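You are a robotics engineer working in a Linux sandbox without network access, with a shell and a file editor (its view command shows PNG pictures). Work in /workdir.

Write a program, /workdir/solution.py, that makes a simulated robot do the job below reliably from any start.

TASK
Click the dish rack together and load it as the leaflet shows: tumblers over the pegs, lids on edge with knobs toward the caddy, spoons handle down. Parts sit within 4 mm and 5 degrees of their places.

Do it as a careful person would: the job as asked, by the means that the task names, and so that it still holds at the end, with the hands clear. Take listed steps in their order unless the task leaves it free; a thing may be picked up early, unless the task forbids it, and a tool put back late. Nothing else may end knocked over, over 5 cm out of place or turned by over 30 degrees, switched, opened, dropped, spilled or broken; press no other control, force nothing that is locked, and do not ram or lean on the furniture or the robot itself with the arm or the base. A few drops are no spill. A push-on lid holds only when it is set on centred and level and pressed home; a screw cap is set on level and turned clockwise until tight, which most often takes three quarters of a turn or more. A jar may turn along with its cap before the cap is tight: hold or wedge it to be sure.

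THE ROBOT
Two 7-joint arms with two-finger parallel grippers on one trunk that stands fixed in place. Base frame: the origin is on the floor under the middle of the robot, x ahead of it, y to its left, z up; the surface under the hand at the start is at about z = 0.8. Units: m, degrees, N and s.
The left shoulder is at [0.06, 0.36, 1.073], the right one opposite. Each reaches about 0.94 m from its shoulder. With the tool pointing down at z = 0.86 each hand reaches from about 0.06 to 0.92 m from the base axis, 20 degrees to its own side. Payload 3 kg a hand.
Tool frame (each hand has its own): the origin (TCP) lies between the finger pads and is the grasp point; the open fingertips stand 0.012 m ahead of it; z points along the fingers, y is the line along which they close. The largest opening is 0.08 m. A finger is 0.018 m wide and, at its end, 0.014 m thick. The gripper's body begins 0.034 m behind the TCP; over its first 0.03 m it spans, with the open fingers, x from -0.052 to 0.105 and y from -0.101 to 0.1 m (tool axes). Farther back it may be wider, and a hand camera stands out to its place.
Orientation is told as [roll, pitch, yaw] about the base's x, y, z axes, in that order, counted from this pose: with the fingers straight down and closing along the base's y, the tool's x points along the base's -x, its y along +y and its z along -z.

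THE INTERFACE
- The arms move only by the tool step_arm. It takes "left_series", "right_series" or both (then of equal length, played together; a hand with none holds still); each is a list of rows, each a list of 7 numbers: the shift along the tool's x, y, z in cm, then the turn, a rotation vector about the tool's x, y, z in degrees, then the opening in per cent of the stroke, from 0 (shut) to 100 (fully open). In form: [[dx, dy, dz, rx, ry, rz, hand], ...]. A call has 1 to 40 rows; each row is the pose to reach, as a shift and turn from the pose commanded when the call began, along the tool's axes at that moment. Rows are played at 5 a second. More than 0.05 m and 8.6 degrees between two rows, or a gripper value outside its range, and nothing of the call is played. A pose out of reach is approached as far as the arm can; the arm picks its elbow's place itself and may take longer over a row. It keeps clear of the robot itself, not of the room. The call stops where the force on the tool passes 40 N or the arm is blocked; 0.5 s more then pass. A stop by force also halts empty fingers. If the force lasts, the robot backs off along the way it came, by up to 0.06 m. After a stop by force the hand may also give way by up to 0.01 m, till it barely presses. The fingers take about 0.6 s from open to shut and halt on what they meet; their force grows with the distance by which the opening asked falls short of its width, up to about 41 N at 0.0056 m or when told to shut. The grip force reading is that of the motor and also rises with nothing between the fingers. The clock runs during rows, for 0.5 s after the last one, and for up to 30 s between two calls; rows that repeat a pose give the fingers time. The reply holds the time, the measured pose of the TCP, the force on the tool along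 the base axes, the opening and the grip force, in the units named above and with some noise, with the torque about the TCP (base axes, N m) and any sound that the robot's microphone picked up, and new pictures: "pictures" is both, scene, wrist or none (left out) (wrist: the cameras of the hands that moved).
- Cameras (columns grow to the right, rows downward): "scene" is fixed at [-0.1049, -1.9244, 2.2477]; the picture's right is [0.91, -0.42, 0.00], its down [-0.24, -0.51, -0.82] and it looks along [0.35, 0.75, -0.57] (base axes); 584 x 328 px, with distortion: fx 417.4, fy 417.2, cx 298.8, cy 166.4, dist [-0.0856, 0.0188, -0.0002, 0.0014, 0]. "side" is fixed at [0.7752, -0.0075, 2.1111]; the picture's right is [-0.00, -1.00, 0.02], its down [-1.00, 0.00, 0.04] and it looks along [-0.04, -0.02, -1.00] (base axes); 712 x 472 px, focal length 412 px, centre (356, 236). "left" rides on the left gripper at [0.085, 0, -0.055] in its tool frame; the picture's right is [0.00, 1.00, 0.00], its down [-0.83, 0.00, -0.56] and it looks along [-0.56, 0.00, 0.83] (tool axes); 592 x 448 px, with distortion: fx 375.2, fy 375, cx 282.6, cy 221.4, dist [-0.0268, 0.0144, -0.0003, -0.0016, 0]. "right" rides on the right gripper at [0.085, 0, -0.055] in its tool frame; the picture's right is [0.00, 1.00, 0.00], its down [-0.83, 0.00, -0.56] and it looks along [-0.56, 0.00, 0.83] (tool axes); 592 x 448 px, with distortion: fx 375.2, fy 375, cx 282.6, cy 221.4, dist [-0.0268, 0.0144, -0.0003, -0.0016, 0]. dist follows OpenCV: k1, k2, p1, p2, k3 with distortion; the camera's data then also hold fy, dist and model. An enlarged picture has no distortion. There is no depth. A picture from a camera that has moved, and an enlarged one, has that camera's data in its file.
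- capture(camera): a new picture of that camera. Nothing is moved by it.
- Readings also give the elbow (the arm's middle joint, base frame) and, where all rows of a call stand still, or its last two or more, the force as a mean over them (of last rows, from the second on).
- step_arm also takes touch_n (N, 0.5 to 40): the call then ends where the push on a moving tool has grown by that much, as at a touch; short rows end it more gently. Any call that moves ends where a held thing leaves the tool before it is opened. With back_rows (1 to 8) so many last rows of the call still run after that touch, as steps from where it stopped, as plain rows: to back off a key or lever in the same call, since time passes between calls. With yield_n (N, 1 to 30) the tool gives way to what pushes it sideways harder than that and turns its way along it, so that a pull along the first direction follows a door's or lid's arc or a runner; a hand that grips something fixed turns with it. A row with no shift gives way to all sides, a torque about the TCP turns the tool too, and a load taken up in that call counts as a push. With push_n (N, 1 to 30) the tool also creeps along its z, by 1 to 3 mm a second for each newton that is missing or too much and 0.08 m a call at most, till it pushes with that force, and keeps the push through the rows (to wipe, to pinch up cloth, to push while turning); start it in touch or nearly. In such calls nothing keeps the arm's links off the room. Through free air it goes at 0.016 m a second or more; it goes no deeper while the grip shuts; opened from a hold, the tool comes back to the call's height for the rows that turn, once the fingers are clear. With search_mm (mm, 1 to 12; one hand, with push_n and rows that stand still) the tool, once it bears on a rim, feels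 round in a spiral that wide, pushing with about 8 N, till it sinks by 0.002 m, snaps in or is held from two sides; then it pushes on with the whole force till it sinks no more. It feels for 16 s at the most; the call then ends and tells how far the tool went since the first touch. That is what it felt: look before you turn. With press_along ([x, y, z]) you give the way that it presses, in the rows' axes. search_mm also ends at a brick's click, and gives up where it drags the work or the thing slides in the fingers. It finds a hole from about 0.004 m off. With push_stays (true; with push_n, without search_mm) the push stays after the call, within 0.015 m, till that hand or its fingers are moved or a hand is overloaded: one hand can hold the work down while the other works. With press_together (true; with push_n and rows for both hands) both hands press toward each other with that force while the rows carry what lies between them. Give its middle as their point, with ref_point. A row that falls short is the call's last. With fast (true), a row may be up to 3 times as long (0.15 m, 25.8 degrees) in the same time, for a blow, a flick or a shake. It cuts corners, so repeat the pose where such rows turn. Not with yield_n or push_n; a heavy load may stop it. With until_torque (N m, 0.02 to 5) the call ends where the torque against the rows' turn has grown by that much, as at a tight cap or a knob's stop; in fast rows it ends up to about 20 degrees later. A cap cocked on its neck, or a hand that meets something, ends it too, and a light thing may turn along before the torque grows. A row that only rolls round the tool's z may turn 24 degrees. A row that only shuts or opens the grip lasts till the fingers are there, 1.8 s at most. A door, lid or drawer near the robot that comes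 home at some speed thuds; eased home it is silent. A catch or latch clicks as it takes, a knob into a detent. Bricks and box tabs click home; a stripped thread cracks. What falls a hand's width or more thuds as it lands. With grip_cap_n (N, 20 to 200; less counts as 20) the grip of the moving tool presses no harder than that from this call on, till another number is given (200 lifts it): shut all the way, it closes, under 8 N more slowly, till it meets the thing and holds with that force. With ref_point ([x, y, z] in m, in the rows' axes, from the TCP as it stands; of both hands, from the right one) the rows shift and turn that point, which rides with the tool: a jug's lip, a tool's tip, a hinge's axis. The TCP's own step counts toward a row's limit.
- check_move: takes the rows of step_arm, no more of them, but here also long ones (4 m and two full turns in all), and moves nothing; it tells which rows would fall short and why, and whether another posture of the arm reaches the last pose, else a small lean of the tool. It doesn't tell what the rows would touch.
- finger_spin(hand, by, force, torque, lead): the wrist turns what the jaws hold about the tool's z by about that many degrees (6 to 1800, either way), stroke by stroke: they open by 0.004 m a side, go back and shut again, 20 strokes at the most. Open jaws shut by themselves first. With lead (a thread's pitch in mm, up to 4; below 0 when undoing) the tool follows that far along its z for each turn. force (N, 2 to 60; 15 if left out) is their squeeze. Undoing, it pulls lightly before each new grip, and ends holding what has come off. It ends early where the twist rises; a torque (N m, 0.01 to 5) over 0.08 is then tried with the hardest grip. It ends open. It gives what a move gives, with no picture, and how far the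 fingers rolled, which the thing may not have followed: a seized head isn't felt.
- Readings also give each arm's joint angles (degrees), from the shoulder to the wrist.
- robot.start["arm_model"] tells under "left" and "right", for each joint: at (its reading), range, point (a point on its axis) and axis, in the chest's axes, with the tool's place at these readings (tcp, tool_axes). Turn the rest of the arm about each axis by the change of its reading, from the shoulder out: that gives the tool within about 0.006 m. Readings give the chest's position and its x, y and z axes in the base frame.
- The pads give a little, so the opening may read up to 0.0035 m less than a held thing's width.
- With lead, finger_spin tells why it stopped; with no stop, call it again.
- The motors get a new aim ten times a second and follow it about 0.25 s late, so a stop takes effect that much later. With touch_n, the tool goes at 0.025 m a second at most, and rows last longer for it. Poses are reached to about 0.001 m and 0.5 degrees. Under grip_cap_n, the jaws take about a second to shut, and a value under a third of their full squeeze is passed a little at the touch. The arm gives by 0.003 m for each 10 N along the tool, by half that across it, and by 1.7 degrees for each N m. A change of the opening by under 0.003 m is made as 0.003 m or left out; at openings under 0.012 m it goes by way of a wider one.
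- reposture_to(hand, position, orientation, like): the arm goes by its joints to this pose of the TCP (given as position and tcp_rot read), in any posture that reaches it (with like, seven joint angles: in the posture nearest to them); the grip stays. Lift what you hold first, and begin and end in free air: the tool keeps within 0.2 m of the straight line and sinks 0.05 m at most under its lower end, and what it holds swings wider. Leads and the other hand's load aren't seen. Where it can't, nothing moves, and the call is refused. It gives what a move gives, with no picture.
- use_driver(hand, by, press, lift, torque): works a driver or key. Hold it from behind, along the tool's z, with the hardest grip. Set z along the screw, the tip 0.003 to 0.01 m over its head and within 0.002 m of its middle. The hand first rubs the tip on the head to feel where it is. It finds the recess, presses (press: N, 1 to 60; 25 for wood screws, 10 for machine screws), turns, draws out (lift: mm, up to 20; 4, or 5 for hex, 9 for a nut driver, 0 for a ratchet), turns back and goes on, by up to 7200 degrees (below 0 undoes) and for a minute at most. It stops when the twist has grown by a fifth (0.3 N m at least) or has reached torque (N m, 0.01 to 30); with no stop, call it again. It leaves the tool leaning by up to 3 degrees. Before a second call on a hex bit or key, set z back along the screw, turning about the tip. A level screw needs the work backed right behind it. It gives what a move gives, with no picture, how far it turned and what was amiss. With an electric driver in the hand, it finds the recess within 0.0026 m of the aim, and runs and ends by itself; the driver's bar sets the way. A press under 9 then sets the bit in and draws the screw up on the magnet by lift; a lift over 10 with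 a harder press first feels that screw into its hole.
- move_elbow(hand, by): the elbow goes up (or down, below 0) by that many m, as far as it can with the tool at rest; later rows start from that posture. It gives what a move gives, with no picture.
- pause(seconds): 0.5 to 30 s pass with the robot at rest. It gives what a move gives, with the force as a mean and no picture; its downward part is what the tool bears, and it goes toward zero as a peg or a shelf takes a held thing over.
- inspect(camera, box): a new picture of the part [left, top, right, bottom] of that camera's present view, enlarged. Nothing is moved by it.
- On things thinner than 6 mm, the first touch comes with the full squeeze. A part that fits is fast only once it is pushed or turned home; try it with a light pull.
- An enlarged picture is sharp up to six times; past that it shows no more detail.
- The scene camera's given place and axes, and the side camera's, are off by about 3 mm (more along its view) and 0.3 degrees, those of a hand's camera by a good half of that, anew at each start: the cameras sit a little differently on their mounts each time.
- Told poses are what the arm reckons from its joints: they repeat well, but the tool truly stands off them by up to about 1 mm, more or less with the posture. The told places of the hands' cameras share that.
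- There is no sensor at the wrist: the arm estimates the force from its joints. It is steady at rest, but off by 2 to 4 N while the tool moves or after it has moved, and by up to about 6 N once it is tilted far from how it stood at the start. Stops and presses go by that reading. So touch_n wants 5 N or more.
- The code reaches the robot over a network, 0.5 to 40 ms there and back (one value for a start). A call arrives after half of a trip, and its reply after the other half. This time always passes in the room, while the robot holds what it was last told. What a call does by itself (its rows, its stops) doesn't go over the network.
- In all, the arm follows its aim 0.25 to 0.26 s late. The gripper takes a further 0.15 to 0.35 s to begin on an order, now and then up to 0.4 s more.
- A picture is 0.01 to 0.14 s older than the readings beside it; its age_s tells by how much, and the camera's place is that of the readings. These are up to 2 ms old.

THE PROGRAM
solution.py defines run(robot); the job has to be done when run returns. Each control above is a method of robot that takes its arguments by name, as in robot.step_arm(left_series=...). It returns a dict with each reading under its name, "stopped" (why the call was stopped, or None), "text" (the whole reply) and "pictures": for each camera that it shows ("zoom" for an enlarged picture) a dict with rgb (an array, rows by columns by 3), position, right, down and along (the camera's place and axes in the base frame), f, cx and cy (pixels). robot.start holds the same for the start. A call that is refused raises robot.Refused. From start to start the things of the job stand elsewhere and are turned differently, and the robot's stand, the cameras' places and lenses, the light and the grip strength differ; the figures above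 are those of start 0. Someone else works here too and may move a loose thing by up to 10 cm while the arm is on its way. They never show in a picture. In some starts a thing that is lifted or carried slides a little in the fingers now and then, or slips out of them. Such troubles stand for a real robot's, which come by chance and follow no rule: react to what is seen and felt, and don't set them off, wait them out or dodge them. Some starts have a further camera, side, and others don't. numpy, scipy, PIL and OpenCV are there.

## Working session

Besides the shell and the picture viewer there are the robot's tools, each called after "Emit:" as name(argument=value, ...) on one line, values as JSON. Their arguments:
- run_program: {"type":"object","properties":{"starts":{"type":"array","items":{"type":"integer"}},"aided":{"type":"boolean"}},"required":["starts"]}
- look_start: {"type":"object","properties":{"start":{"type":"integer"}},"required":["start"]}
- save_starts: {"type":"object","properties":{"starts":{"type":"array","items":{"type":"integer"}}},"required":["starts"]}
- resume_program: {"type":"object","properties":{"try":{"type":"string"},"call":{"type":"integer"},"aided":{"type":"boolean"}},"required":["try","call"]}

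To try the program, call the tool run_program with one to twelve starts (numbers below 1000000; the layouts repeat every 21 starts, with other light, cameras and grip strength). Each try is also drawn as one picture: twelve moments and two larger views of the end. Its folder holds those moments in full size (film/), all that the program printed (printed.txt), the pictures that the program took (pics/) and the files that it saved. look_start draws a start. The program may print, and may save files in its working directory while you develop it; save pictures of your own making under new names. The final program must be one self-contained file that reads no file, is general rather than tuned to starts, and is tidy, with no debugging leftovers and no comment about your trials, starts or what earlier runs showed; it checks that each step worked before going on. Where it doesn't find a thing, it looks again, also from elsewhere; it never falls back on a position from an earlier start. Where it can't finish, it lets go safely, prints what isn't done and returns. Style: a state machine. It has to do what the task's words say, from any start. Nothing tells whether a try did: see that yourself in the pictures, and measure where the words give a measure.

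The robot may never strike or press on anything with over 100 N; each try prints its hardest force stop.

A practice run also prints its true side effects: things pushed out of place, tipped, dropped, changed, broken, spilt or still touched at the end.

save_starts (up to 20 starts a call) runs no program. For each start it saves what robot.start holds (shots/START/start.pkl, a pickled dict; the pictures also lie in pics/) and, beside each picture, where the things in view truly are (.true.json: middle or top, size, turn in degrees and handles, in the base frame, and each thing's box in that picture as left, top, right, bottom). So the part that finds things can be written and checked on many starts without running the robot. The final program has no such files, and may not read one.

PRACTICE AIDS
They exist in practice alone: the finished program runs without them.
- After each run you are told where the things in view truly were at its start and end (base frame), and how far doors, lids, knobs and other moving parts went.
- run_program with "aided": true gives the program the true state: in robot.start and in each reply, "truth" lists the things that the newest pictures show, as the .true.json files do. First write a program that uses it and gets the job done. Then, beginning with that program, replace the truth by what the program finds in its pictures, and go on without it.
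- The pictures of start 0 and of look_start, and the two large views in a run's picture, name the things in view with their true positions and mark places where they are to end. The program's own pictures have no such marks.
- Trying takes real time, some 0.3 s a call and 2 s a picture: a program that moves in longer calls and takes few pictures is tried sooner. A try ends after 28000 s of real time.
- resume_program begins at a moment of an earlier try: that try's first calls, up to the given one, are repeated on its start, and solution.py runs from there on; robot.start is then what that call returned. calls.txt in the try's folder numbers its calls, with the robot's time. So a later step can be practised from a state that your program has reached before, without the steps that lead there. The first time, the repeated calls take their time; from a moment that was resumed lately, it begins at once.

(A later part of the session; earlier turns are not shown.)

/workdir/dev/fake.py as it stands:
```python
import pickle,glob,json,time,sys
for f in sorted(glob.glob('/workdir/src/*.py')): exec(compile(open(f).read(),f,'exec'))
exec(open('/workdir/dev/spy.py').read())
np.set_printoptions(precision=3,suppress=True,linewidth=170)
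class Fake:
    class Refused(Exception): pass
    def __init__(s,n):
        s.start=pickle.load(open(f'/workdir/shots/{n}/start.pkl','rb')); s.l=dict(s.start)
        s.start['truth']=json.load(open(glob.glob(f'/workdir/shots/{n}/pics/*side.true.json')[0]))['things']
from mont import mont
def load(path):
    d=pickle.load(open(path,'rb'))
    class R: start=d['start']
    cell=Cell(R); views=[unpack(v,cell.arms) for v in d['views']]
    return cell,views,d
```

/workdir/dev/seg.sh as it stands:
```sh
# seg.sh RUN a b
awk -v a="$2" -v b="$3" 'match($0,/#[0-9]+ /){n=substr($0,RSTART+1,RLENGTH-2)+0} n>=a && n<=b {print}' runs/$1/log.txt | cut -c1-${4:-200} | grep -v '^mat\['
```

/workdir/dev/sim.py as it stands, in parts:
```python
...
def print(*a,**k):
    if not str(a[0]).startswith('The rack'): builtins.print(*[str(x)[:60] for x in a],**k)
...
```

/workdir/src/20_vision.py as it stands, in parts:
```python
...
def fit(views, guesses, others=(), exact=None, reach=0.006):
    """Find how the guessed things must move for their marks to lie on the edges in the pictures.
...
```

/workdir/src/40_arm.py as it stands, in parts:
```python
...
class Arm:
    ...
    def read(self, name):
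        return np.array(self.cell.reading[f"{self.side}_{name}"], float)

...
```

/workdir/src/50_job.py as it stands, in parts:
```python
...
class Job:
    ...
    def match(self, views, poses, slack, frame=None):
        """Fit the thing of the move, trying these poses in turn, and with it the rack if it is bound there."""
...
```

```bash
cd /workdir && bash dev/seg.sh 040_start217 286 296 180; bash dev/seg.sh 040_start217 372 397 180 | grep -v "^  #" | cut -c1-150| awk '!/align tumbler \[/ || (++n%6==0)'; ls runs/040_start217/rec | grep -E "^0(29|30|38|39)"; OMP_NUM_THREADS=1 python dev/rec.py 040_start217 4 0.35 $(ls runs/040_start217/rec | grep -E "^0(29[0-5]|304)" | cut -c1-4) 2>&1 | tail -1
```

```text
  #286 t=417.3 r step p=[0.7214, -0.0967, 0.981] r=[0.0, -0.5, 51.8] F=[-0.8, 0.4, -1.0] w=0.0796
STATE check tumbler 5
    fit@287 check tumbler [-0.3 -0.6 0.2] [-0.1 -0.0 0.4] s=0.64 n=55 | base [0.2 -0.3 -0.0] [-0.0 -0.0 -0.0] s=0.81 n=71
    fit@287 check tumbler [-0.0 -0.1 0.1] [-0.1 -0.0 0.3] s=0.66 n=56 | base [0.2 -0.3 -0.0] [-0.0 -0.1 -0.0] s=0.81 n=72
#288 tumbler 6 r0/2 [477.0 -625.0 844.0] [735.5 -195.6 811.0]
STATE approach tumbler 6
  #289 t=421.5 l repo p=[0.3715, 0.4992, 1.2489] r=[0.2, -10.0, 24.0] F=[1.8, 2.0, 0.0] w=0.0801
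  #290 t=423.7 r repo p=[0.6609, -0.2284, 1.0219] r=[-0.2, -0.3, 12.5] F=[-1.7, -0.1, -1.5] w=0.0796
  #291 t=426.3 r repo p=[0.477, -0.6242, 0.9712] r=[0.0, 0.3, -108.6] F=[-1.1, 0.0, -2.3] w=0.0796
    fit@292 approach tumbler [0.2 1.3 -0.1] [0.1 -0.0 0.1] s=0.64 n=56
    fit@292 approach tumbler [-1.8 -2.9 -7.7] [2.8 -0.1 -0.2] s=0.80 n=64
  #293 t=428.3 r step p=[0.4753, -0.6295, 0.8983] r=[-1.0, 2.6, -108.9] F=[-0.2, -0.3, 0.0] w=0.0736
    fit@294 approach tumbler [-1.1 -3.3 0.6] [-0.2 -0.1 -0.3] s=0.74 n=56
    fit@294 approach tumbler [1.5 2.6 6.5] [-2.4 -0.0 0.0] s=0.61 n=40
  #295 t=430.3 r step p=[0.4734, -0.633, 0.8638] r=[-1.0, 2.6, -108.9] F=[-1.2, 0.7, -1.5] w=0.0736
STATE grasp tumbler 6
  #296 t=432.1 r step p=[0.4734, -0.6331, 0.8637] r=[-1.0, 2.6, -109.2] F=[-1.3, 0.7, -1.0] w=0.0471
survey 3 missing []
STATE choose tumbler 6
#378 tumbler 6 r0/2 [473.2 -631.2 842.8] [736.2 -198.7 811.0]
STATE approach tumbler 6
    fit@381 approach tumbler [0.7 0.6 -0.0] [0.0 -0.0 -0.1] s=0.67 n=57
    fit@381 approach tumbler [-0.9 -3.4 -6.8] [2.2 -0.3 -0.1] s=0.84 n=70
    fit@383 approach tumbler [-1.3 -3.3 0.7] [-0.1 -0.0 -0.2] s=0.72 n=52
    fit@383 approach tumbler [1.2 3.0 6.9] [-2.3 0.0 -0.3] s=0.67 n=48
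STATE grasp tumbler 6
STATE carry tumbler 6
STATE align tumbler 6
    fit@393 align tumbler [1.0 -0.2 -1.0] [-0.2 -0.6 0.1] s=0.56 n=40 | base [-0.1 0.7 0.3] [-0.0 0.2 -0.0] s=0.78 n=70
    fit@396 align tumbler [0.1 0.0 -0.0] [0.0 -0.0 -0.0] s=0.71 n=59 | base [-0.8 0.9 0.2] [0.1 0.1 0.2] s=0.80 n=75
TROUBLE the tumbler has slid too far in the fingers
STATE recover tumbler 6
0292_approach_tumbler.pkl
0294_approach_tumbler.pkl
0304_align_tumbler.pkl
0307_align_tumbler.pkl
0381_approach_tumbler.pkl
0383_approach_tumbler.pkl
0393_align_tumbler.pkl
0396_align_tumbler.pkl
IndexError: list index out of range
```

```bash
cd /workdir && python - <<'E'
import re,glob
for f in sorted(glob.glob('runs/03[1589]*/log.txt')+glob.glob('runs/040*/log.txt')):
    L=open(f).read().split('\n'); head=''
    for a,b in zip(L,L[1:]):
        if re.match(r'#\d+ .* [lr]\d+/\d+( scoop\d+)? \[.*\] \[.*\]$',a): head=a
        m,k=(re.match(r'\s+fit@(\d+) (approach|check) ([a-z ]+) \[(.*?)\] \[(.*?)\] s=([\d.]+) n=(\d+)$',x) for x in (a,b))
        if m and k and m[1]==k[1] and float(k[6])>float(m[6])+0.1: print(f[5:-8],m[1],m[2],m[3],m[4],m[6],'->',k[4],'|',k[5],k[6],head.split('[')[1][:-2])
E
```

```text
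031_start0 378 approach tumbler -0.4 -0.0 0.3 0.49 -> -0.1 -0.7 1.8 | -1.5 -0.6 -0.0 0.62 658.7 -311.8 826.4
031_start0 394 check tumbler 0.0 -0.1 -0.0 0.74 -> -1.2 -0.4 0.1 | -0.4 2.0 0.3 0.91 658.7 -311.8 826.4
031_start0 398 approach tumbler 0.7 -0.5 -0.1 0.49 -> 1.0 -0.1 -0.4 | 1.2 -1.8 -0.2 0.67 583.8 344.6 840.1
031_start1 443 approach small lid -0.9 -1.5 0.1 0.58 -> -0.5 -0.5 0.1 | -1.9 0.2 -0.4 0.84 692.4 -324.5 821.2
031_start19 85 approach panel 1.4 -0.5 0.0 0.77 -> 3.7 0.7 0.8 | -0.3 -2.3 0.3 0.92 576.1 262.9 876.5
031_start19 87 approach panel -0.3 0.6 0.0 0.61 -> -3.4 -0.1 -0.2 | -0.2 2.8 -0.0 0.76 576.1 262.9 876.5
031_start20 499 approach spoon 1.0 -0.6 -0.2 0.80 -> 2.8 -0.7 -2.3 | 0.3 1.3 -0.2 0.91 516.3 -113.2 805.5
031_start23 118 approach tumbler 0.3 0.2 0.6 0.44 -> 0.3 0.2 0.8 | -1.4 -0.7 -0.0 0.55 555.6 -371.2 844.3
031_start25 332 check large lid -0.3 0.0 1.4 0.63 -> -0.0 -0.0 -0.3 | -0.1 0.1 0.0] s=0.69 n=61 | basket [-0.2 -2.0 -1.2] [-0.0 0.0 -0.1 0.79 866.8 -479.7 823.0
031_start26 55 approach panel 0.1 -0.1 0.0 0.71 -> -1.0 1.4 2.6 | 1.2 1.2 -0.0 0.91 599.5 231.6 876.6
031_start26 120 approach tumbler 1.2 -2.8 -0.7 0.17 -> -0.3 -1.2 -1.5 | 2.7 -2.8 0.2 0.29 556.9 -434.1 844.1
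031_start26 346 approach large lid -1.1 -0.1 0.3 0.61 -> -1.5 -0.3 1.1 | -1.7 -0.0 -0.3 0.86 849.3 -326.0 820.6
031_start31 53 approach panel -0.1 1.4 0.0 0.75 -> -2.3 0.2 0.1 | 0.8 1.8 -0.0 0.88 558.6 171.1 876.9
031_start31 119 approach tumbler 0.2 0.4 -0.0 0.71 -> 0.9 -0.3 -0.0 | -1.2 -1.3 0.3 0.81 545.3 -440.0 844.1
031_start31 387 approach large lid 0.0 1.2 0.1 0.50 -> -1.2 -0.2 2.0 | -2.0 -0.0 0.1 0.86 862.0 -334.8 819.3
031_start31 612 approach spoon -1.1 0.5 -0.2 0.78 -> 0.5 0.3 -1.8 | -0.7 1.3 0.0 0.90 525.1 -110.7 805.5
031_start6 52 approach panel 0.2 -0.9 -0.0 0.76 -> 1.2 -0.8 -0.3 | -0.1 -1.2 0.1 0.87 565.0 98.1 876.5
031_start7 105 approach panel -0.1 -0.6 -0.1 0.66 -> 0.1 -1.4 -0.2 | 0.4 0.5 -0.0 0.78 540.4 188.6 877.1
031_start7 166 approach tumbler 0.1 -1.0 0.1 0.62 -> 1.0 -1.8 0.3 | -1.1 -1.2 0.1 0.73 563.8 -411.5 844.0
031_start7 215 approach tumbler -0.5 -0.3 -0.1 0.69 -> -0.9 -1.1 -0.3 | -1.5 0.8 -0.1 0.81 469.4 -415.2 844.3
035_start0 52 approach panel -0.6 1.8 0.0 0.78 -> -3.0 -0.1 0.8 | 2.4 1.7 0.0 0.89 585.6 169.9 876.8
035_start10 54 approach panel 0.4 1.5 -0.0 0.78 -> 1.6 0.5 0.6 | 0.8 -1.7 -0.1 0.91 558.2 173.4 876.9
035_start10 88 approach panel -0.7 0.4 -0.1 0.58 -> -1.1 1.4 -0.2 | -0.0 1.3 0.3 0.75 487.9 181.0 877.0
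035_start12 85 approach panel -0.4 -2.6 -0.0 0.75 -> 1.5 2.4 1.0 | 1.5 -2.0 0.1 0.89 554.6 261.9 876.8
035_start3 161 approach panel -0.1 -1.9 -0.0 0.79 -> -1.6 0.6 0.2 | -0.8 2.2 -0.0 0.93 475.1 194.3 877.3
035_start3 325 approach panel 0.1 -2.3 -0.0 0.79 -> -1.1 -0.7 0.7 | -1.3 1.8 -0.1 0.91 470.7 196.0 877.4
035_start8 102 approach panel 0.4 -0.1 -0.1 0.79 -> 1.0 0.1 -0.6 | -0.1 -1.3 0.1 0.90 610.0 210.8 893.2
038_start0 507 approach tumbler 1.2 -0.1 0.0 0.36 -> 1.3 0.1 0.6 | 0.4 -1.6 0.1 0.54 555.5 -585.2 842.7
038_start1 87 approach panel 0.9 -0.4 -0.0 0.73 -> -0.5 -0.0 0.6 | -1.5 0.9 0.3 0.94 528.2 174.3 876.8
038_start1 347 approach tumbler -0.6 0.9 0.3 0.61 -> 0.0 0.2 2.0 | 2.1 0.9 -0.4 0.82 514.0 -477.6 826.5
038_start10 252 approach tumbler 0.8 0.4 0.4 0.37 -> -0.5 -0.7 1.0 | -0.9 1.2 -0.1 0.49 450.6 -544.6 843.4
038_start11 82 approach panel 0.2 -0.9 0.0 0.79 -> -0.5 -0.2 1.0 | -1.0 1.4 0.2 0.97 498.0 147.2 876.9
038_start11 366 approach tumbler -0.1 -0.1 0.2 0.61 -> -0.9 -0.1 -0.5 | -1.9 1.2 2.2 0.72 734.3 -144.5 838.9
038_start2 306 approach tumbler -0.8 -1.2 -0.1 0.69 -> -2.6 -2.2 0.3 | -1.7 2.8 -0.0 0.84 456.5 -578.2 843.6
038_start2 440 approach tumbler 1.5 -3.1 0.7 0.65 -> 1.2 -3.3 0.8 | -0.6 2.5 -1.1 0.78 544.6 -237.4 821.8
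038_start3 370 approach tumbler -0.6 -0.3 0.0 0.65 -> 0.0 0.6 -2.0 | 3.4 0.0 1.0 0.81 676.8 -118.3 843.2
038_start4 84 approach panel -1.1 -1.5 -0.0 0.79 -> -2.2 -0.3 0.6 | -1.5 1.4 0.1 0.93 525.6 154.7 877.1
038_start4 407 approach tumbler -0.0 0.5 0.4 0.71 -> -0.1 0.7 0.5 | 1.3 0.3 0.2 0.81 615.7 -173.1 825.6
038_start5 84 approach panel -0.8 -1.1 0.0 0.73 -> -2.3 -0.4 0.6 | -1.6 1.2 0.2 0.93 533.4 213.5 876.8
038_start6 272 approach tumbler 0.7 -0.8 0.1 0.66 -> 0.4 -0.6 -0.5 | -2.6 -2.6 -0.5 0.82 557.6 -102.0 825.1
038_start7 55 approach panel 0.2 -1.7 0.1 0.64 -> -0.7 -0.4 1.8 | 0.7 0.8 -0.0 0.77 543.0 187.1 877.0
038_start8 50 approach panel -0.5 -0.4 -0.0 0.77 -> 0.4 0.5 0.0 | 1.2 -1.4 0.1 0.89 599.7 215.3 876.9
039_start12 230 approach large lid -1.0 1.4 0.5 0.54 -> -0.6 0.8 2.8 | 0.7 2.1 -0.3 0.96 787.5 -399.2 824.4
039_start13 52 approach panel 0.1 0.5 0.0 0.74 -> 1.4 0.9 1.2 | -0.0 -1.4 0.1 0.85 616.4 304.9 876.9
039_start13 54 approach panel 0.1 0.7 0.0 0.72 -> -2.7 1.3 1.9 | 1.7 2.1 0.0 0.83 616.4 304.9 876.9
039_start16 227 check large lid -0.9 -1.8 0.1 0.67 -> -0.0 0.1 0.1 | 0.1 0.1 0.0] s=0.68 n=62 | basket [-0.2 0.4 0.0] [0.1 -0.0 -0.0 0.78 849.2 -416.3 823.0
039_start20 51 approach panel 0.7 1.3 0.0 0.70 -> -1.6 0.1 0.9 | 2.8 0.3 0.2 0.86 577.3 199.3 877.1
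040_start210 472 check large lid -0.7 -1.3 0.2 0.63 -> -0.0 -0.0 -0.0 | -0.0 -0.0 -0.0] s=0.74 n=68 | basket [-0.4 0.3 -0.2] [0.0 0.0 -0.0 0.76 857.4 -402.5 822.6
040_start215 320 approach large lid -1.2 -1.3 0.5 0.55 -> -1.4 -0.0 1.5 | -1.9 -0.1 -0.2 0.87 849.9 -325.9 820.5
040_start217 292 approach tumbler 0.2 1.3 -0.1 0.64 -> -1.8 -2.9 -7.7 | 2.8 -0.1 -0.2 0.80 477.0 -625.0 844.0
040_start217 381 approach tumbler 0.7 0.6 -0.0 0.67 -> -0.9 -3.4 -6.8 | 2.2 -0.3 -0.1 0.84 473.2 -631.2 842.8
040_start217 451 approach tumbler -0.0 0.5 -0.0 0.67 -> -1.0 -3.4 -6.3 | 2.0 -1.9 0.2 0.84 470.0 -639.5 842.4
040_start219 51 approach panel -1.1 0.7 0.0 0.79 -> -2.9 -0.5 0.8 | 0.2 1.9 0.2 0.94 562.0 257.9 876.6
040_start222 84 approach panel -0.4 -0.9 0.0 0.74 -> -2.4 2.6 2.7 | -0.5 1.8 0.0 0.90 554.2 260.8 876.8
040_start227 50 approach panel 0.3 1.1 0.0 0.78 -> 2.1 1.5 0.7 | 0.3 -1.8 -0.1 0.91 585.6 221.5 876.8
```

```bash
cd /workdir && wc -l src/*.py && cat mk.sh && cat src/00_head.py && cat src/20_vision.py
```

```text
   106 src/00_head.py
    72 src/10_shapes.py
   325 src/15_parts.py
   513 src/20_vision.py
    99 src/30_kin.py
   329 src/40_arm.py
   598 src/50_job.py
  2042 total
#!/bin/bash
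cat src/*.py "$@" > solution.py
"""Click the dish rack together and load it in the order of its leaflet.

A state machine (class Job) runs the steps. Things are found in the pictures of the two hand
cameras by matching outlines of known parts; grips and paths are chosen against a model of the arms
and of what stands on the table. Units: m, degrees, N. Poses are 4 x 4 matrices in the base frame.
"""
import functools
import itertools
import math
from dataclasses import dataclass, replace

import cv2
import numpy as np
from numpy.linalg import inv, norm
from scipy.linalg import eigvalsh
from scipy.ndimage import map_coordinates
from scipy.sparse.csgraph import dijkstra
from scipy.spatial import ConvexHull
from scipy.spatial.distance import cdist
from scipy.spatial.transform import Rotation

TABLE, TABLE_FRONT, TABLE_LEFT, TABLE_RIGHT = 0.8, 0.42, 0.5, -0.74
LEFT_WALL, BACK_WALL = 0.64, 1.17
FINGERTIP = 0.012


class Trouble(Exception):
    """A step can't go on as planned."""


# ---------------------------------------------------------------- geometry

def pose(x=0.0, y=0.0, z=0.0, rx=0.0, ry=0.0, rz=0.0):
    """A shift and turns about the fixed x, y and z axes, in that order."""
    T = np.eye(4)
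    T[:3, :3] = Rotation.from_euler("xyz", [rx, ry, rz], degrees=True).as_matrix()
    T[:3, 3] = x, y, z
    return T


def twist(step):
    """The pose of a six-vector, or of each of a stack: a shift and a rotation vector in radians."""
    T = np.tile(np.eye(4), (*step.shape[:-1], 1, 1))
    T[..., :3, :3] = Rotation.from_rotvec(step[..., 3:]).as_matrix()
    T[..., :3, 3] = step[..., :3]
    return T


def untwist(T):
    return np.r_[T[:3, 3], Rotation.from_matrix(T[:3, :3]).as_rotvec()]


def carry(T, points):
    """Points moved by a pose, or by each of a stack of poses."""
    shift = T[:3, 3] if T.ndim == 2 else T[..., None, :3, 3]
    return np.asarray(points, float) @ T[..., :3, :3].swapaxes(-1, -2) + shift


def shifted(T, offset):
    out = T.copy()
    out[..., :3, 3] += offset
    return out


def raised(T, height):
    return shifted(T, (0.0, 0.0, height))


def apart(A, B):
    """Distance and angle between two poses."""
    step = untwist(inv(A) @ B)
    return float(norm(step[:3])), math.degrees(norm(step[3:]))


def unit(v):
    v = np.asarray(v, float)
    return v / (norm(v, axis=-1, keepdims=True) + 1e-12)


def angle(a, b):
    return math.degrees(math.acos(np.clip(unit(a) @ unit(b), -1.0, 1.0)))


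def wrap(degrees, period=360.0):
    return (degrees + period / 2) % period - period / 2


def heading(T):
    return math.degrees(math.atan2(T[1, 0], T[0, 0]))


def roll_pitch_yaw(T):
    """A tool pose's orientation as the robot counts it."""
    R = T @ pose(ry=180)
    yaw = heading(R)
    R = pose(rz=-yaw) @ R
    return [math.degrees(math.atan2(-R[1, 2], R[1, 1])), math.degrees(math.atan2(-R[2, 0], R[0, 0])), yaw]


def lean(T):
    return angle(T[:3, 2], (0, 0, 1))


def tool(point, azimuth=0.0, tilt=0.0, flipped=False):
    """The TCP at a point, fingers down but swung by tilt toward the azimuth; the camera trails unless flipped."""
    return pose(*point, ry=-tilt, rz=azimuth) @ pose(ry=180, rz=180 if flipped else 0)


# ---------------------------------------------------------------- pictures

GLOBE = unit([p for p in itertools.product(range(-2, 3), repeat=3) if any(p)])
LYING_SLACK = (0.01, 0.01, 0.0005, 0.3, 0.3, 8)
FALLEN_SLACK = (0.01, 0.01, 0.01, 10, 10, 10)
ASLANT_SLACK = (0.004, 0.004, 0.003, 3, 3, 3)
VIEW_SLACK = (0.0004, 0.0004, 0.0004, 0.06, 0.06, 0.06)
OTHER_ARM_SLACK = (0.0015, 0.0015, 0.001, 0.2, 0.2, 0.2)


class View:
    """A picture of a hand camera, with the balls of the robot that may stand in it."""

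    def __init__(self, picture, arm, balls):
        self.rgb = np.ascontiguousarray(picture["rgb"])
        self.height, self.width = self.rgb.shape[:2]
        self.focal = np.array([picture["f"], picture.get("fy", picture["f"])], float)
        self.centre = np.array([picture["cx"], picture["cy"]], float) - 0.5
        self.dist = np.array(picture.get("dist", np.zeros(5)), float)
        self.told = np.eye(4)
        axes = np.column_stack([picture[k] for k in ("right", "down", "along")])
        self.told[:3, :3] = Rotation.from_matrix(axes).as_matrix()
        self.told[:3, 3] = picture["position"]
        self.arm = arm
        self.robot_depth = np.full((self.height, self.width), np.inf, np.float32)
        centres, radii = self.local(balls[0]), balls[1] + 0.003
        for k in np.argsort(-centres[:, 2]):
            if centres[k, 2] > 0:
                self.fill(self.robot_depth, centres[k] + radii[k] * GLOBE, centres[k, 2])

    @property
    def T(self):
        return self.told @ self.arm.mount

    def local(self, points):
        return carry(inv(self.T), points)

    def pixels(self, local):
        depth = np.maximum(local[..., 2], 0.005)
        x, y = local[..., 0] / depth, local[..., 1] / depth
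        k1, k2, p1, p2, k3 = self.dist
        r = np.minimum(x * x + y * y, 1.5)
        near = r < 1.5
        bent = np.stack([x * k + near * (2 * p1 * x * y + p2 * (r + 2 * x * x)),
                         y * k + near * (p1 * (r + 2 * y * y) + 2 * p2 * x * y)], -1)
        return bent * self.focal + self.centre

    def project(self, points):
        return self.pixels(self.local(points))

    def fill(self, image, local, value):
        corners = cv2.convexHull(np.round(np.clip(self.pixels(local), -2e4, 2e4) * 8).astype(np.int32))
        cv2.fillConvexPoly(image, corners, float(value), shift=3)

    def lookup(self, image, uv):
        u, v = np.moveaxis(np.round(np.clip(uv, 0, (self.width - 1, self.height - 1))).astype(int), -1, 0)
        return image[v, u]

    def sees(self, points, things=()):
        """Which points are in the picture and hidden neither by the robot nor by these things."""
        local = self.local(points)
        uv = self.pixels(local)
        seen = (local[..., 2] > 0.02) & (uv > 3).all(-1) & (uv < (self.width - 4, self.height - 4)).all(-1)
        seen &= self.lookup(self.robot_depth, uv) > local[..., 2]
        for thing in things:
            seen[seen] = ~thing.hides(self.T[:3, 3], points[seen])
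        return seen

    def layer(self, mix):
        """The picture, smoothed a little, as a mix of its colours or, with no mix, in colour."""
        rgb = cv2.GaussianBlur(self.rgb.astype(np.float32) / 255, (0, 0), 0.7)
        return rgb if mix is None else rgb @ np.array(mix, np.float32)

    def tones(self):
        """Lightness, blueness and redness of each pixel against the bare table, as log ratios."""
        log = np.log(cv2.GaussianBlur(self.rgb.astype(np.float32), (0, 0), 1.0) + 6)
        return log @ np.array([(1 / 3, -1, 1), (1 / 3, 0, -1), (1 / 3, 1, 0)], np.float32) - self.arm.table_tone


def sample(image, uv):
    uv = uv.astype(np.float32)
    return cv2.remap(image, uv[..., 0], uv[..., 1], cv2.INTER_LINEAR, borderMode=cv2.BORDER_REPLICATE)


def outline(view, pieces, T, others, spacing=3.0):
    """Visible points on the outer contour of the pieces: their place on the thing and their normal in the picture."""
    points, normals = [np.zeros((0, 3))], [np.zeros((0, 2))]
    covered = np.zeros((view.height, view.width), np.uint8)
    eye = inv(view.T) @ T
    for piece in pieces:
        local = carry(eye, piece)
        uv = view.pixels(local)
        if local[:, 2].min() < 0.01 or (uv.max(0) < 0).any() or (uv.min(0) > (view.width, view.height)).any():
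            continue
        view.fill(covered, local, 1)
        a = cv2.convexHull(uv.astype(np.float32), returnPoints=False).ravel()
        b = np.roll(a, -1)
        edges = uv[b] - uv[a]
        lengths = norm(edges, axis=1) + 1e-9
        ends = np.cumsum(lengths)
        marks = np.arange(spacing / 2, min(ends[-1], 2e4), spacing)
        k = np.searchsorted(ends, marks)
        share = (1 - (ends[k] - marks) / lengths[k])[:, None]
        za, zb = local[a[k], 2:], local[b[k], 2:]
        share = share * za / (share * za + (1 - share) * zb)
        points.append(piece[a[k]] * (1 - share) + piece[b[k]] * share)
        normal = np.c_[edges[k, 1], -edges[k, 0]] / lengths[k, None]
        normals.append(normal * np.sign(((uv[a[k]] - uv.mean(0)) * normal).sum(1))[:, None])
    points, normals = np.vstack(points), np.vstack(normals)
    beside = view.pixels(carry(eye, points)) + 2.0 * normals
    outer = np.flatnonzero(view.lookup(covered, beside) == 0)
    outer = outer[np.unique(np.floor(beside[outer] / (0.8 * spacing)) @ (1, 1e5), return_index=True)[1]]
    outer = outer[view.sees(carry(T, points[outer]), others)]
    return points[outer], normals[outer]


def edge_offsets(image, uv, normals, reach):
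    """How far along each normal the picture's edge lies, and how strong it is."""
    steps = np.arange(-reach - 1.5, reach + 1.6, 0.5)
    tangents = normals[:, ::-1] * (1, -1)
    line = uv[:, None] + steps[None, :, None] * normals[:, None]
    profile = sum(sample(image, line + side * tangents[:, None]) for side in (-1.3, 0, 1.3)) / 3
    fall = profile[:, :-4] - profile[:, 4:]
    fall = norm(fall, axis=-1) / 1.4 if fall.ndim == 3 else fall
    steps = steps[2:-2]
    peak = (fall[:, 1:-1] >= fall[:, :-2]) & (fall[:, 1:-1] > fall[:, 2:])
    k = 1 + np.argmax(peak * fall[:, 1:-1] * np.exp(-0.5 * (steps[1:-1] / reach) ** 2), axis=1)
    rows = np.arange(len(k))
    before, here, after = fall[rows, k - 1], fall[rows, k], fall[rows, k + 1]
    offset = steps[k] + np.clip(0.25 * (after - before) / np.maximum(2 * here - before - after, 1e-6), -0.5, 0.5)
    return offset, np.maximum(here, 0) * peak[rows, k - 1]


@dataclass
class Guess:
    """Things that, as one body, may be off by slack (m and degrees) along and about the axes of a frame."""
    things: list
    slack: tuple
    frame: np.ndarray = None

    def __post_init__(self):
        if self.frame is None:
            self.frame = pose(*self.things[0].middle)

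    def move(self, step):
        return self.frame @ twist(step) @ inv(self.frame)


@dataclass
class Match:
    """The move that fits and the share of the contour that the pictures bear out.

    Weakest is that share among the stretches of contour that fix the least certain level direction.
    """
    move: np.ndarray
    support: float = 0.0
    weakest: float = 0.0

    @property
    def proof(self):
        return min(self.support, self.weakest + 0.15)


def fit(views, guesses, others=(), exact=None, reach=0.006):
    """Find how the guessed things must move for their marks to lie on the edges in the pictures.

    Every view but the exact one may be a little off as a whole, the more so if it is the other arm's.
    """
    movers = guesses + [Guess([], (0,) * 6 if view is exact else VIEW_SLACK if exact is None or view.arm is exact.arm
                              else OTHER_ARM_SLACK, guesses[0].frame) for view in views]
    others = [other for other in others if all(other not in guess.things for guess in guesses)]
    sigma = np.concatenate([np.r_[mover.slack[:3], np.radians(mover.slack[3:])] for mover in movers]) + 1e-7
    offset = np.zeros((len(movers), 6))
    layer = functools.cache(View.layer)
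    for reach in reach / 2 ** np.arange(round(math.log2(reach / 0.0004))):
        moves = [np.array([mover.move(now + step) for step in 1e-5 * np.eye(7, 6, -1)])
                 for mover, now in zip(movers, offset)]
        parts = [(g, thing.T, Thing(thing.kind, moves[g][0] @ thing.T))
                 for g, guess in enumerate(guesses) for thing in guess.things]
        rows, facts, swelling = [], [], []
        for (g, guessed, thing), (v, view) in itertools.product(parts, enumerate(views, len(guesses))):
            screens = others + thing.screens + [other for _, _, other in parts if other is not thing]
            T = moves[v][0] @ thing.T
            for pieces, stuff in thing.kind.marks:
                points, normals = outline(view, pieces, T, screens)
                if len(points) < 6:
                    continue
                local = view.local(carry(T, points))
                uv, zoom = view.pixels(local), view.focal[0] / np.median(local[:, 2])
                span = float(np.clip(reach * zoom, 2.5, 20))
                miss, strength = edge_offsets(layer(view, stuff.edge), uv, normals, span)
                row = np.zeros((len(miss), len(movers), 6))
                for k, nudged in ((g, moves[v][0] @ moves[g][1:] @ guessed), (v, moves[v][1:] @ thing.T)):
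                    row[:, k] = ((view.project(carry(nudged, points)) - uv) * normals).sum(2).T * 1e5
                rows.append(row.reshape(len(miss), -1))
                facts.append(np.broadcast_arrays(miss, np.clip(strength / 0.04 - 0.3, 0, 1), span / 3.5, g))
                swelling.append(0.2 + 0.0002 * zoom)
        if not rows:
            return [Match(np.eye(4)) for _ in guesses]
        miss, weight, scale, owner = np.hstack(facts)
        J = np.c_[np.vstack(rows), np.repeat(np.eye(len(rows)), [len(row) for row in rows], 0)]
        stiffness = np.r_[sigma, swelling] ** -2
        pull = stiffness * np.r_[offset.ravel(), np.zeros(len(rows))]
        step = np.zeros(J.shape[1])
        for _ in range(8):
            w = 0.1 * weight / (scale ** 2 + (miss - J @ step) ** 2)
            step = np.linalg.solve(J.T * w @ J + np.diag(stiffness), J.T * w @ miss - pull)
        offset = offset + step[:offset.size].reshape(-1, 6)
    borne = weight * (np.abs(miss - J @ step) < 1.4 * scale)
    matches = []
    for g, guess in enumerate(guesses):
        level = unit(J[owner == g, 6 * g:6 * g + 3]) @ guess.frame[:2, :3].T
        shares = eigvalsh(level.T * borne[owner == g] @ level, level.T @ level + np.eye(2))
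        matches.append(Match(guess.move(offset[g]), borne[owner == g].sum() / max(len(level), 1), shares[0]))
    return matches


def settle(views, thing, others, slack, exact=None):
    """Fit a thing that stands level or, if that is borne out clearly better, lies aslant as on the mat's edge."""
    match, = fit(views, [Guess([thing], slack)], others, exact)
    if match.support < 0.8:
        aslant, = fit(views, [Guess([thing], ASLANT_SLACK)], others, exact)
        match = aslant if aslant.support > match.support + 0.1 else match
    return match


# ---------------------------------------------------------------- the table seen from above

class Plan:
    """A grid over the table, in which pictures are redrawn as if seen from straight above."""

    def __init__(self, grain, low=(0.36, -0.92), high=(1.2, 0.66)):
        self.grain, self.low = grain, np.array(low)
        self.xy = np.stack(np.meshgrid(*(np.arange(a, b, grain) for a, b in zip(low, high)), indexing="ij"), -1)

    def locate(self, view, height):
< truncated lines 357-360 >
...loat32)
        uv[seen] = view.project(points[seen])
        seen[seen] = view.sees(points[seen])
        return uv, seen

    def redraw(self, view, image):
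        uv, seen = self.locate(view, 0.0)
        return sample(image, uv), seen


def grain_matches(plan, first, second):
    """Places where a patch of the table's grain lies in two redrawn pictures."""
    (a, seen_a), (b, seen_b) = first, second
    both = cv2.erode((seen_a & seen_b).astype(np.uint8), np.ones((37, 37)), borderValue=0)
    pairs = []
    for i, j in np.argwhere(both[::28, ::28]) * 28:
        score = cv2.matchTemplate(b[i - 18:i + 19, j - 18:j + 19], a[i - 11:i + 12, j - 11:j + 12],
                                  cv2.TM_CCOEFF_NORMED)
        u, v = np.unravel_index(score.argmax(), score.shape)
        if score[u, v] > 0.75 and 0 < u < 14 and 0 < v < 14:
            peak = score[u - 1:u + 2, v - 1:v + 2]
            slope = np.array([peak[2, 1] - peak[0, 1], peak[1, 2] - peak[1, 0]]) / 2
            skew = (peak[0, 2] + peak[2, 0] - peak[0, 0] - peak[2, 2]) / 4
            bend = np.array([[2 * peak[1, 1] - peak[0, 1] - peak[2, 1], skew],
                             [skew, 2 * peak[1, 1] - peak[1, 0] - peak[1, 2]]])
            if np.linalg.eigvalsh(bend)[0] > 0.04:
                shift = np.linalg.solve(bend, slope) + (u - 7, v - 7)
                pairs.append((plan.xy[i, j], plan.xy[i, j] + plan.grain * shift))
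    return np.array(pairs).reshape(-1, 2, 2)


def calibrate(views, arms):
    """Correct the cameras' mounts so that all pictures agree on where the table's grain lies."""
    plan = Plan(0.0012)
    drawn = [plan.redraw(view, view.layer(BLACK.edge)) for view in views]
    unknowns = 6 * (len(arms) + len(views))
    rows, misses = [np.zeros((0, unknowns))], [np.zeros(0)]
    for a, b in itertools.combinations(range(len(views)), 2):
        pairs = grain_matches(plan, drawn[a], drawn[b])
        J = np.zeros((len(pairs), 2, unknowns))
        for k, spots, sign in ((a, pairs[:, 0], 1), (b, pairs[:, 1], -1)):
            rays = views[k].local(np.c_[spots, np.full(len(spots), TABLE)])
            for n, step in enumerate(1e-5 * np.eye(6)):
                T = views[k].T @ twist(step)
                along = rays @ T[:3, :3].T
                moved = T[:2, 3] + along[:, :2] * (TABLE - T[2, 3]) / along[:, 2:]
                for first in (arms.index(views[k].arm), len(arms) + k):
                    J[:, :, 6 * first + n] += sign * (moved - spots) * 1e5
        rows.append(J.reshape(-1, unknowns))
        misses.append((pairs[:, 1] - pairs[:, 0]).ravel())
    J, miss = np.vstack(rows), np.concatenate(misses)
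    sigma = np.repeat([0.0018, 0.003] * len(arms) + [0.0003, 0.0004] * len(views), 3)
    fix = np.zeros(unknowns)
    for scale in np.geomspace(0.003, 0.0003, 10):
        w = 0.3 * scale ** 2 / (scale ** 2 + (miss - J @ fix) ** 2) ** 2
        fix = np.linalg.solve(J.T * w @ J + np.diag(sigma ** -2), J.T * w @ miss)
    for k, arm in enumerate(arms):
        arm.mount = arm.mount @ twist(fix[6 * k:6 * k + 6])


def balance(views, arms):
    """Take each camera's colour of the bare table, which is the commonest warm tone on it."""
    plan = Plan(0.008, (0.44, -0.65), (0.95, 0.48))
    for arm in arms:
        drawn = [plan.redraw(view, view.tones()) for view in views if view.arm is arm]
        tones = np.vstack([tone[seen] for tone, seen in drawn])
        warm = np.abs(tones[:, 1] - np.percentile(tones[:, 1], 22)) < 0.12
        arm.table_tone = arm.table_tone + np.median(tones[warm], 0)


# ---------------------------------------------------------------- finding things

LEVEL = 0.008


def ground(things, spots):
    """The height at which what falls on these spots comes to lie: on the table or in the basket."""
    height = np.full(spots.shape[:-1], TABLE)
    for basket in (thing for thing in things if thing.kind is BASKET):
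        inside = (np.abs((spots - basket.T[:2, 3]) @ basket.T[:2, :2]) < BASKET.solid.high[:2]).all(-1)
        height[inside] = basket.T[2, 3] + 0.019
    return height


@functools.cache
def probes(kind, rest):
    """For each coloured mark of a thing in one of its rests: points just inside it and points beside it."""
    rng, found = np.random.default_rng(0), []
    for pieces, stuff in rest.marks or kind.marks:
        if stuff.ranges:
            solid = Solid([carry(rest.T, piece) for piece in pieces], 1.0)
            points = rng.uniform(solid.low - (0.012, 0.012, 0), solid.high + (0.012, 0.012, 0), (12000, 3))
            gap = solid.distance(points, 0.02)
            inside, outside = (gap < -0.001) & (gap > -0.008), (gap > 0.005) & (gap < 0.011)
            found.append((stuff, points[inside][:100], points[outside][:100]))
    return found


class Scan:
    """Pictures of a part of the table, searched for things by the stuff that they are made of."""

    def __init__(self, views, known=(), low=(0.38, -0.79), high=(1.12, 0.57)):
        self.views, self.known = views, []
        self.plan = Plan(0.005, np.subtract(low, 0.3), np.add(high, 0.3))
        self.tones = [view.tones() for view in views]
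        self.levels = {}
        for thing in known:
            self.explain(thing)

    def explain(self, thing):
        """Blank the pixels that a known thing accounts for."""
        self.known.append(thing)
        for (view, tones), (pieces, stuff) in itertools.product(zip(self.views, self.tones), thing.kind.marks):
            covered = np.zeros(tones.shape[:2], np.uint8)
            for piece in pieces:
                local = view.local(carry(thing.T, piece))
                if local[:, 2].min() > 0.01:
                    view.fill(covered, local, 1)
            covered = cv2.dilate(covered, np.ones((5, 5))) > 0
            if stuff.ranges:
                covered[covered] = stuff.likeness(tones[covered]) > 0.2
            tones[covered] = -99

    def share(self, stuff, level):
        """How much the points at one height look like the stuff: on average, and in the view that shows it least."""
        if level not in self.levels:
            drawn = [self.plan.locate(view, level * LEVEL) for view in self.views]
            self.levels[level] = [(np.flatnonzero(seen), uv[seen]) for uv, seen in drawn]
        shape = self.plan.xy.shape[:2]
        total, count, least = np.zeros((3, shape[0] * shape[1]), np.float32) + np.float32([[0], [0.4], [1]])
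        for view, tones, (cells, uv) in zip(self.views, self.tones, self.levels[level]):
            like = stuff.likeness(view.lookup(tones, uv))
            total[cells] += like
            count[cells] += 1
            least[cells] = np.minimum(least[cells], like)
        least[count < 1] = 0.3
        return (total / count).reshape(shape), least.reshape(shape)

    def candidates(self, kind, rest):
        """Scores and poses at which the colours fit a thing in one of its rests; the best come first."""
        share = functools.cache(self.share)
        rows, columns = np.subtract(self.plan.xy.shape[:2], 120)
        best, turns = np.zeros((2, rows, columns), np.float32)
        for yaw in rest.yaws:
            score = np.ones((rows, columns), np.float32)
            for stuff, *sides in probes(kind, rest):
                inside, outside = sums = np.zeros((2, rows, columns), np.float32)
                for side, points in enumerate(sides):
                    cells = np.round(carry(pose(z=0.002, rz=yaw), points) / (self.plan.grain, self.plan.grain, LEVEL))
                    for i, j, level in np.clip(cells, -60, 60).astype(int) + (60, 60, 0):
                        sums[side] += share(stuff, level)[side][i:i + rows, j:j + columns]
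                    sums[side] /= len(points)
                score *= inside * np.maximum(1 - outside, 0) ** 0.25
            turns[score > best] = yaw
            best = np.maximum(best, score)
        best **= 1 / len(probes(kind, rest))
        peaks = np.argwhere((best == cv2.dilate(best, np.ones((7, 7)))) & (best > 0.25))
        return [(best[i, j], pose(*self.plan.xy[i + 60, j + 60], TABLE, rz=turns[i, j]) @ rest.T)
                for i, j in peaks[np.argsort(-best[tuple(peaks.T)])]]

    def tumbled(self, kind, rest, spot):
        """Poses of any turn and height, about a spot, at which the colours fit a thing; the best come first."""
        rng = np.random.default_rng(len(self.known))
        origin, grain = np.r_[self.plan.low, TABLE], np.array([self.plan.grain, self.plan.grain, LEVEL])
        floor = ground(self.known, self.plan.xy)
        heights = np.arange(TABLE, floor.max() + 0.2, LEVEL)
        marks = [(np.stack([self.share(stuff, level) for level in range(len(heights))], -1), sides)
                 for stuff, *sides in probes(kind, rest)]
        corners = carry(rest.T, kind.solid.corners[ConvexHull(kind.solid.corners).vertices])

        def score(T):
            below = ground(self.known, T[:, :2, 3])
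            T[:, 2, 3] += np.maximum(below - carry(T, corners)[..., 2].min(1), 0)
            total = np.ones(len(T))
            for volumes, sides in marks:
                inside, outside = (map_coordinates(volume, ((carry(T, points) - origin) / grain).T, order=1).mean(0)
                                   for volume, points in zip(volumes, sides))
                total *= inside * np.maximum(1 - outside, 0) ** 0.25
            return total ** (1 / len(marks)) - (T[:, 2, 3] - below) - 0.3 * norm(T[:, :2, 3] - spot, axis=1)

        volumes, (inside, _) = marks[0]
        x, y = np.split(self.plan.xy, 2, axis=2)
        on_table = (x > TABLE_FRONT) & (y < TABLE_LEFT) & (y > TABLE_RIGHT) & (heights >= floor[..., None])
        weight = volumes[0] ** 4 * np.exp(-norm(self.plan.xy - spot, axis=2, keepdims=True) / 0.1) * on_table + 1e-12
        cells = np.unravel_index(rng.choice(weight.size, 30000, p=weight.ravel() / weight.sum()), weight.shape)
        T = twist(np.c_[origin + np.transpose(cells) * grain, Rotation.random(30000, rng).as_rotvec()])
        T = T @ twist(np.c_[-rng.choice(inside, len(T)), np.zeros((len(T), 3))])
        T = T[np.argsort(-score(T))[:150]]
        for size in np.geomspace(1, 0.08, 16):
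            steps = rng.normal(0, size * np.repeat([0.012, 0.2], 3), (30, len(T), 6))
            tries = np.concatenate([[T], T @ twist(steps.reshape(-1, 6)).reshape(30, -1, 4, 4)])
            scores = score(tries.reshape(-1, 4, 4)).reshape(31, -1)
            T = tries[scores.argmax(0), np.arange(len(T))]
        return T[np.argsort(-scores.max(0))] @ rest.T

    def find_fallen(self, kind, fall, spot):
        """Add a thing that lies anyhow, and tell whether there is one; the best fits are also tried flipped over."""
        middle, looks = pose(*kind.solid.middle), replace(kind, marks=fall.marks or kind.marks)
        flips = [middle @ pose(rx=rx, ry=ry) @ inv(middle) for rx, ry in ((0, 0), (180, 0), (0, 180))]
        poses = [T for _, T in self.candidates(kind, fall)] if fall.yaws else self.tumbled(kind, fall, spot)
        for count in (24, 12, 6, 3):
            fitted = [(0, Thing(kind, pose(*spot, TABLE)))]
            for T in kind.distinct(poses)[:count]:
                for reach in (0.02, 0.01):
                    match, = fit(self.views, [Guess([Thing(looks, T)], FALLEN_SLACK)], self.known, reach=reach)
                    T = match.move @ T
                thing = Thing(kind, T)
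                fitted.append((match.proof * (self.free(thing) and thing.foot[2] > TABLE - 0.008), thing))
            fitted.sort(key=lambda pair: -pair[0])
            poses = [thing.T @ flip for _, thing in fitted for flip in flips]
        if fitted[0][0] > fall.proof:
            self.explain(fitted[0][1])
        return fitted[0][0] > fall.proof

    def confirm(self, things):
        """Add those of the things that the pictures still show where they were."""
        for thing in things:
            match = settle(self.views, thing, [*self.known, *things], LYING_SLACK)
            thing.T = match.move @ thing.T
            if match.support > max(thing.kind.proof, 0.65) and self.free(thing):
                self.explain(thing)

    def floor(self, T):
        """The height of the mat if the pose lies over it."""
        spots = [carry(inv(thing.T), T[:3, 3]) * (1, 1, 0) for thing in self.known if thing.kind is MAT]
        return 0.004 if any(MAT.solid.distance(spot[None], 0.01)[0] < 0.0001 for spot in spots) else 0.0

    def free(self, thing):
        return not any(thing.doubles(other) for other in self.known)

    def find(self, kind, count):
        """Add up to count further things of a kind whose colours and contours the pictures bear out."""
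        if not count:
            return
        holders = [] if kind.steady else [thing.T for thing in self.known if thing.kind is HOLDER]
        candidates = [(score, Thing(kind, raised(T, self.floor(T))))
                      for rest in kind.rests for score, T in self.candidates(kind, rest)
                      if all(apart(T, holder)[0] < 0.2 for holder in holders)]
        candidates = (pair for pair in sorted(candidates, key=lambda pair: -pair[0]) if self.free(pair[1]))
        fitted = []
        for score, thing in itertools.islice(candidates, count + 5 * len(kind.rests)):
            for _ in range(3):
                match, = fit(self.views, [Guess([thing], LYING_SLACK)], self.known, reach=0.016)
                before, thing.T = thing.T, match.move @ thing.T
                if np.less(apart(before, thing.T), (0.008, 3)).all():
                    break
            if 0.3 < match.support < 0.8:
                match = settle(self.views, thing, self.known, LYING_SLACK)
                thing.T = match.move @ thing.T
            if match.proof > kind.proof:
                fitted.append((match.support + 1.5 * score, thing))
        for _, thing in sorted(fitted, key=lambda pair: -pair[0]):
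            if count and self.free(thing):
                self.explain(thing)
                count -= 1

    def patch(self, stuff, zone=True):
        """The points of the largest patch of a stuff on the table, if it is at least as large as a hand."""
        _, labels, stats, _ = cv2.connectedComponentsWithStats(np.uint8((self.share(stuff, 0)[0] > 0.45) & zone))
        areas = np.r_[0.02, stats[1:, cv2.CC_STAT_AREA] * self.plan.grain ** 2]
        return self.plan.xy[(labels == areas.argmax()) & (labels > 0)]

    def find_furnishings(self):
        """The mat, as the rectangle round the blue patch, and the leaflet, by the left end of its lower edge."""
        blue = self.patch(BLUE)
        pale = self.patch(STEEL, (self.plan.xy[..., 0] > 0.93) & (np.abs(self.plan.xy[..., 1] + 0.4) < 0.42))
        if len(blue) and len(pale):
            middle, _, turn = cv2.minAreaRect(blue.astype(np.float32))
            self.explain(Thing(MAT, pose(*middle, TABLE, rz=wrap(turn, 90))))
            front = np.percentile(pale[:, 0], 2)
            self.explain(Thing(STAND, pose(front, pale[pale[:, 0] < front + 0.05, 1].max(), TABLE)))
```

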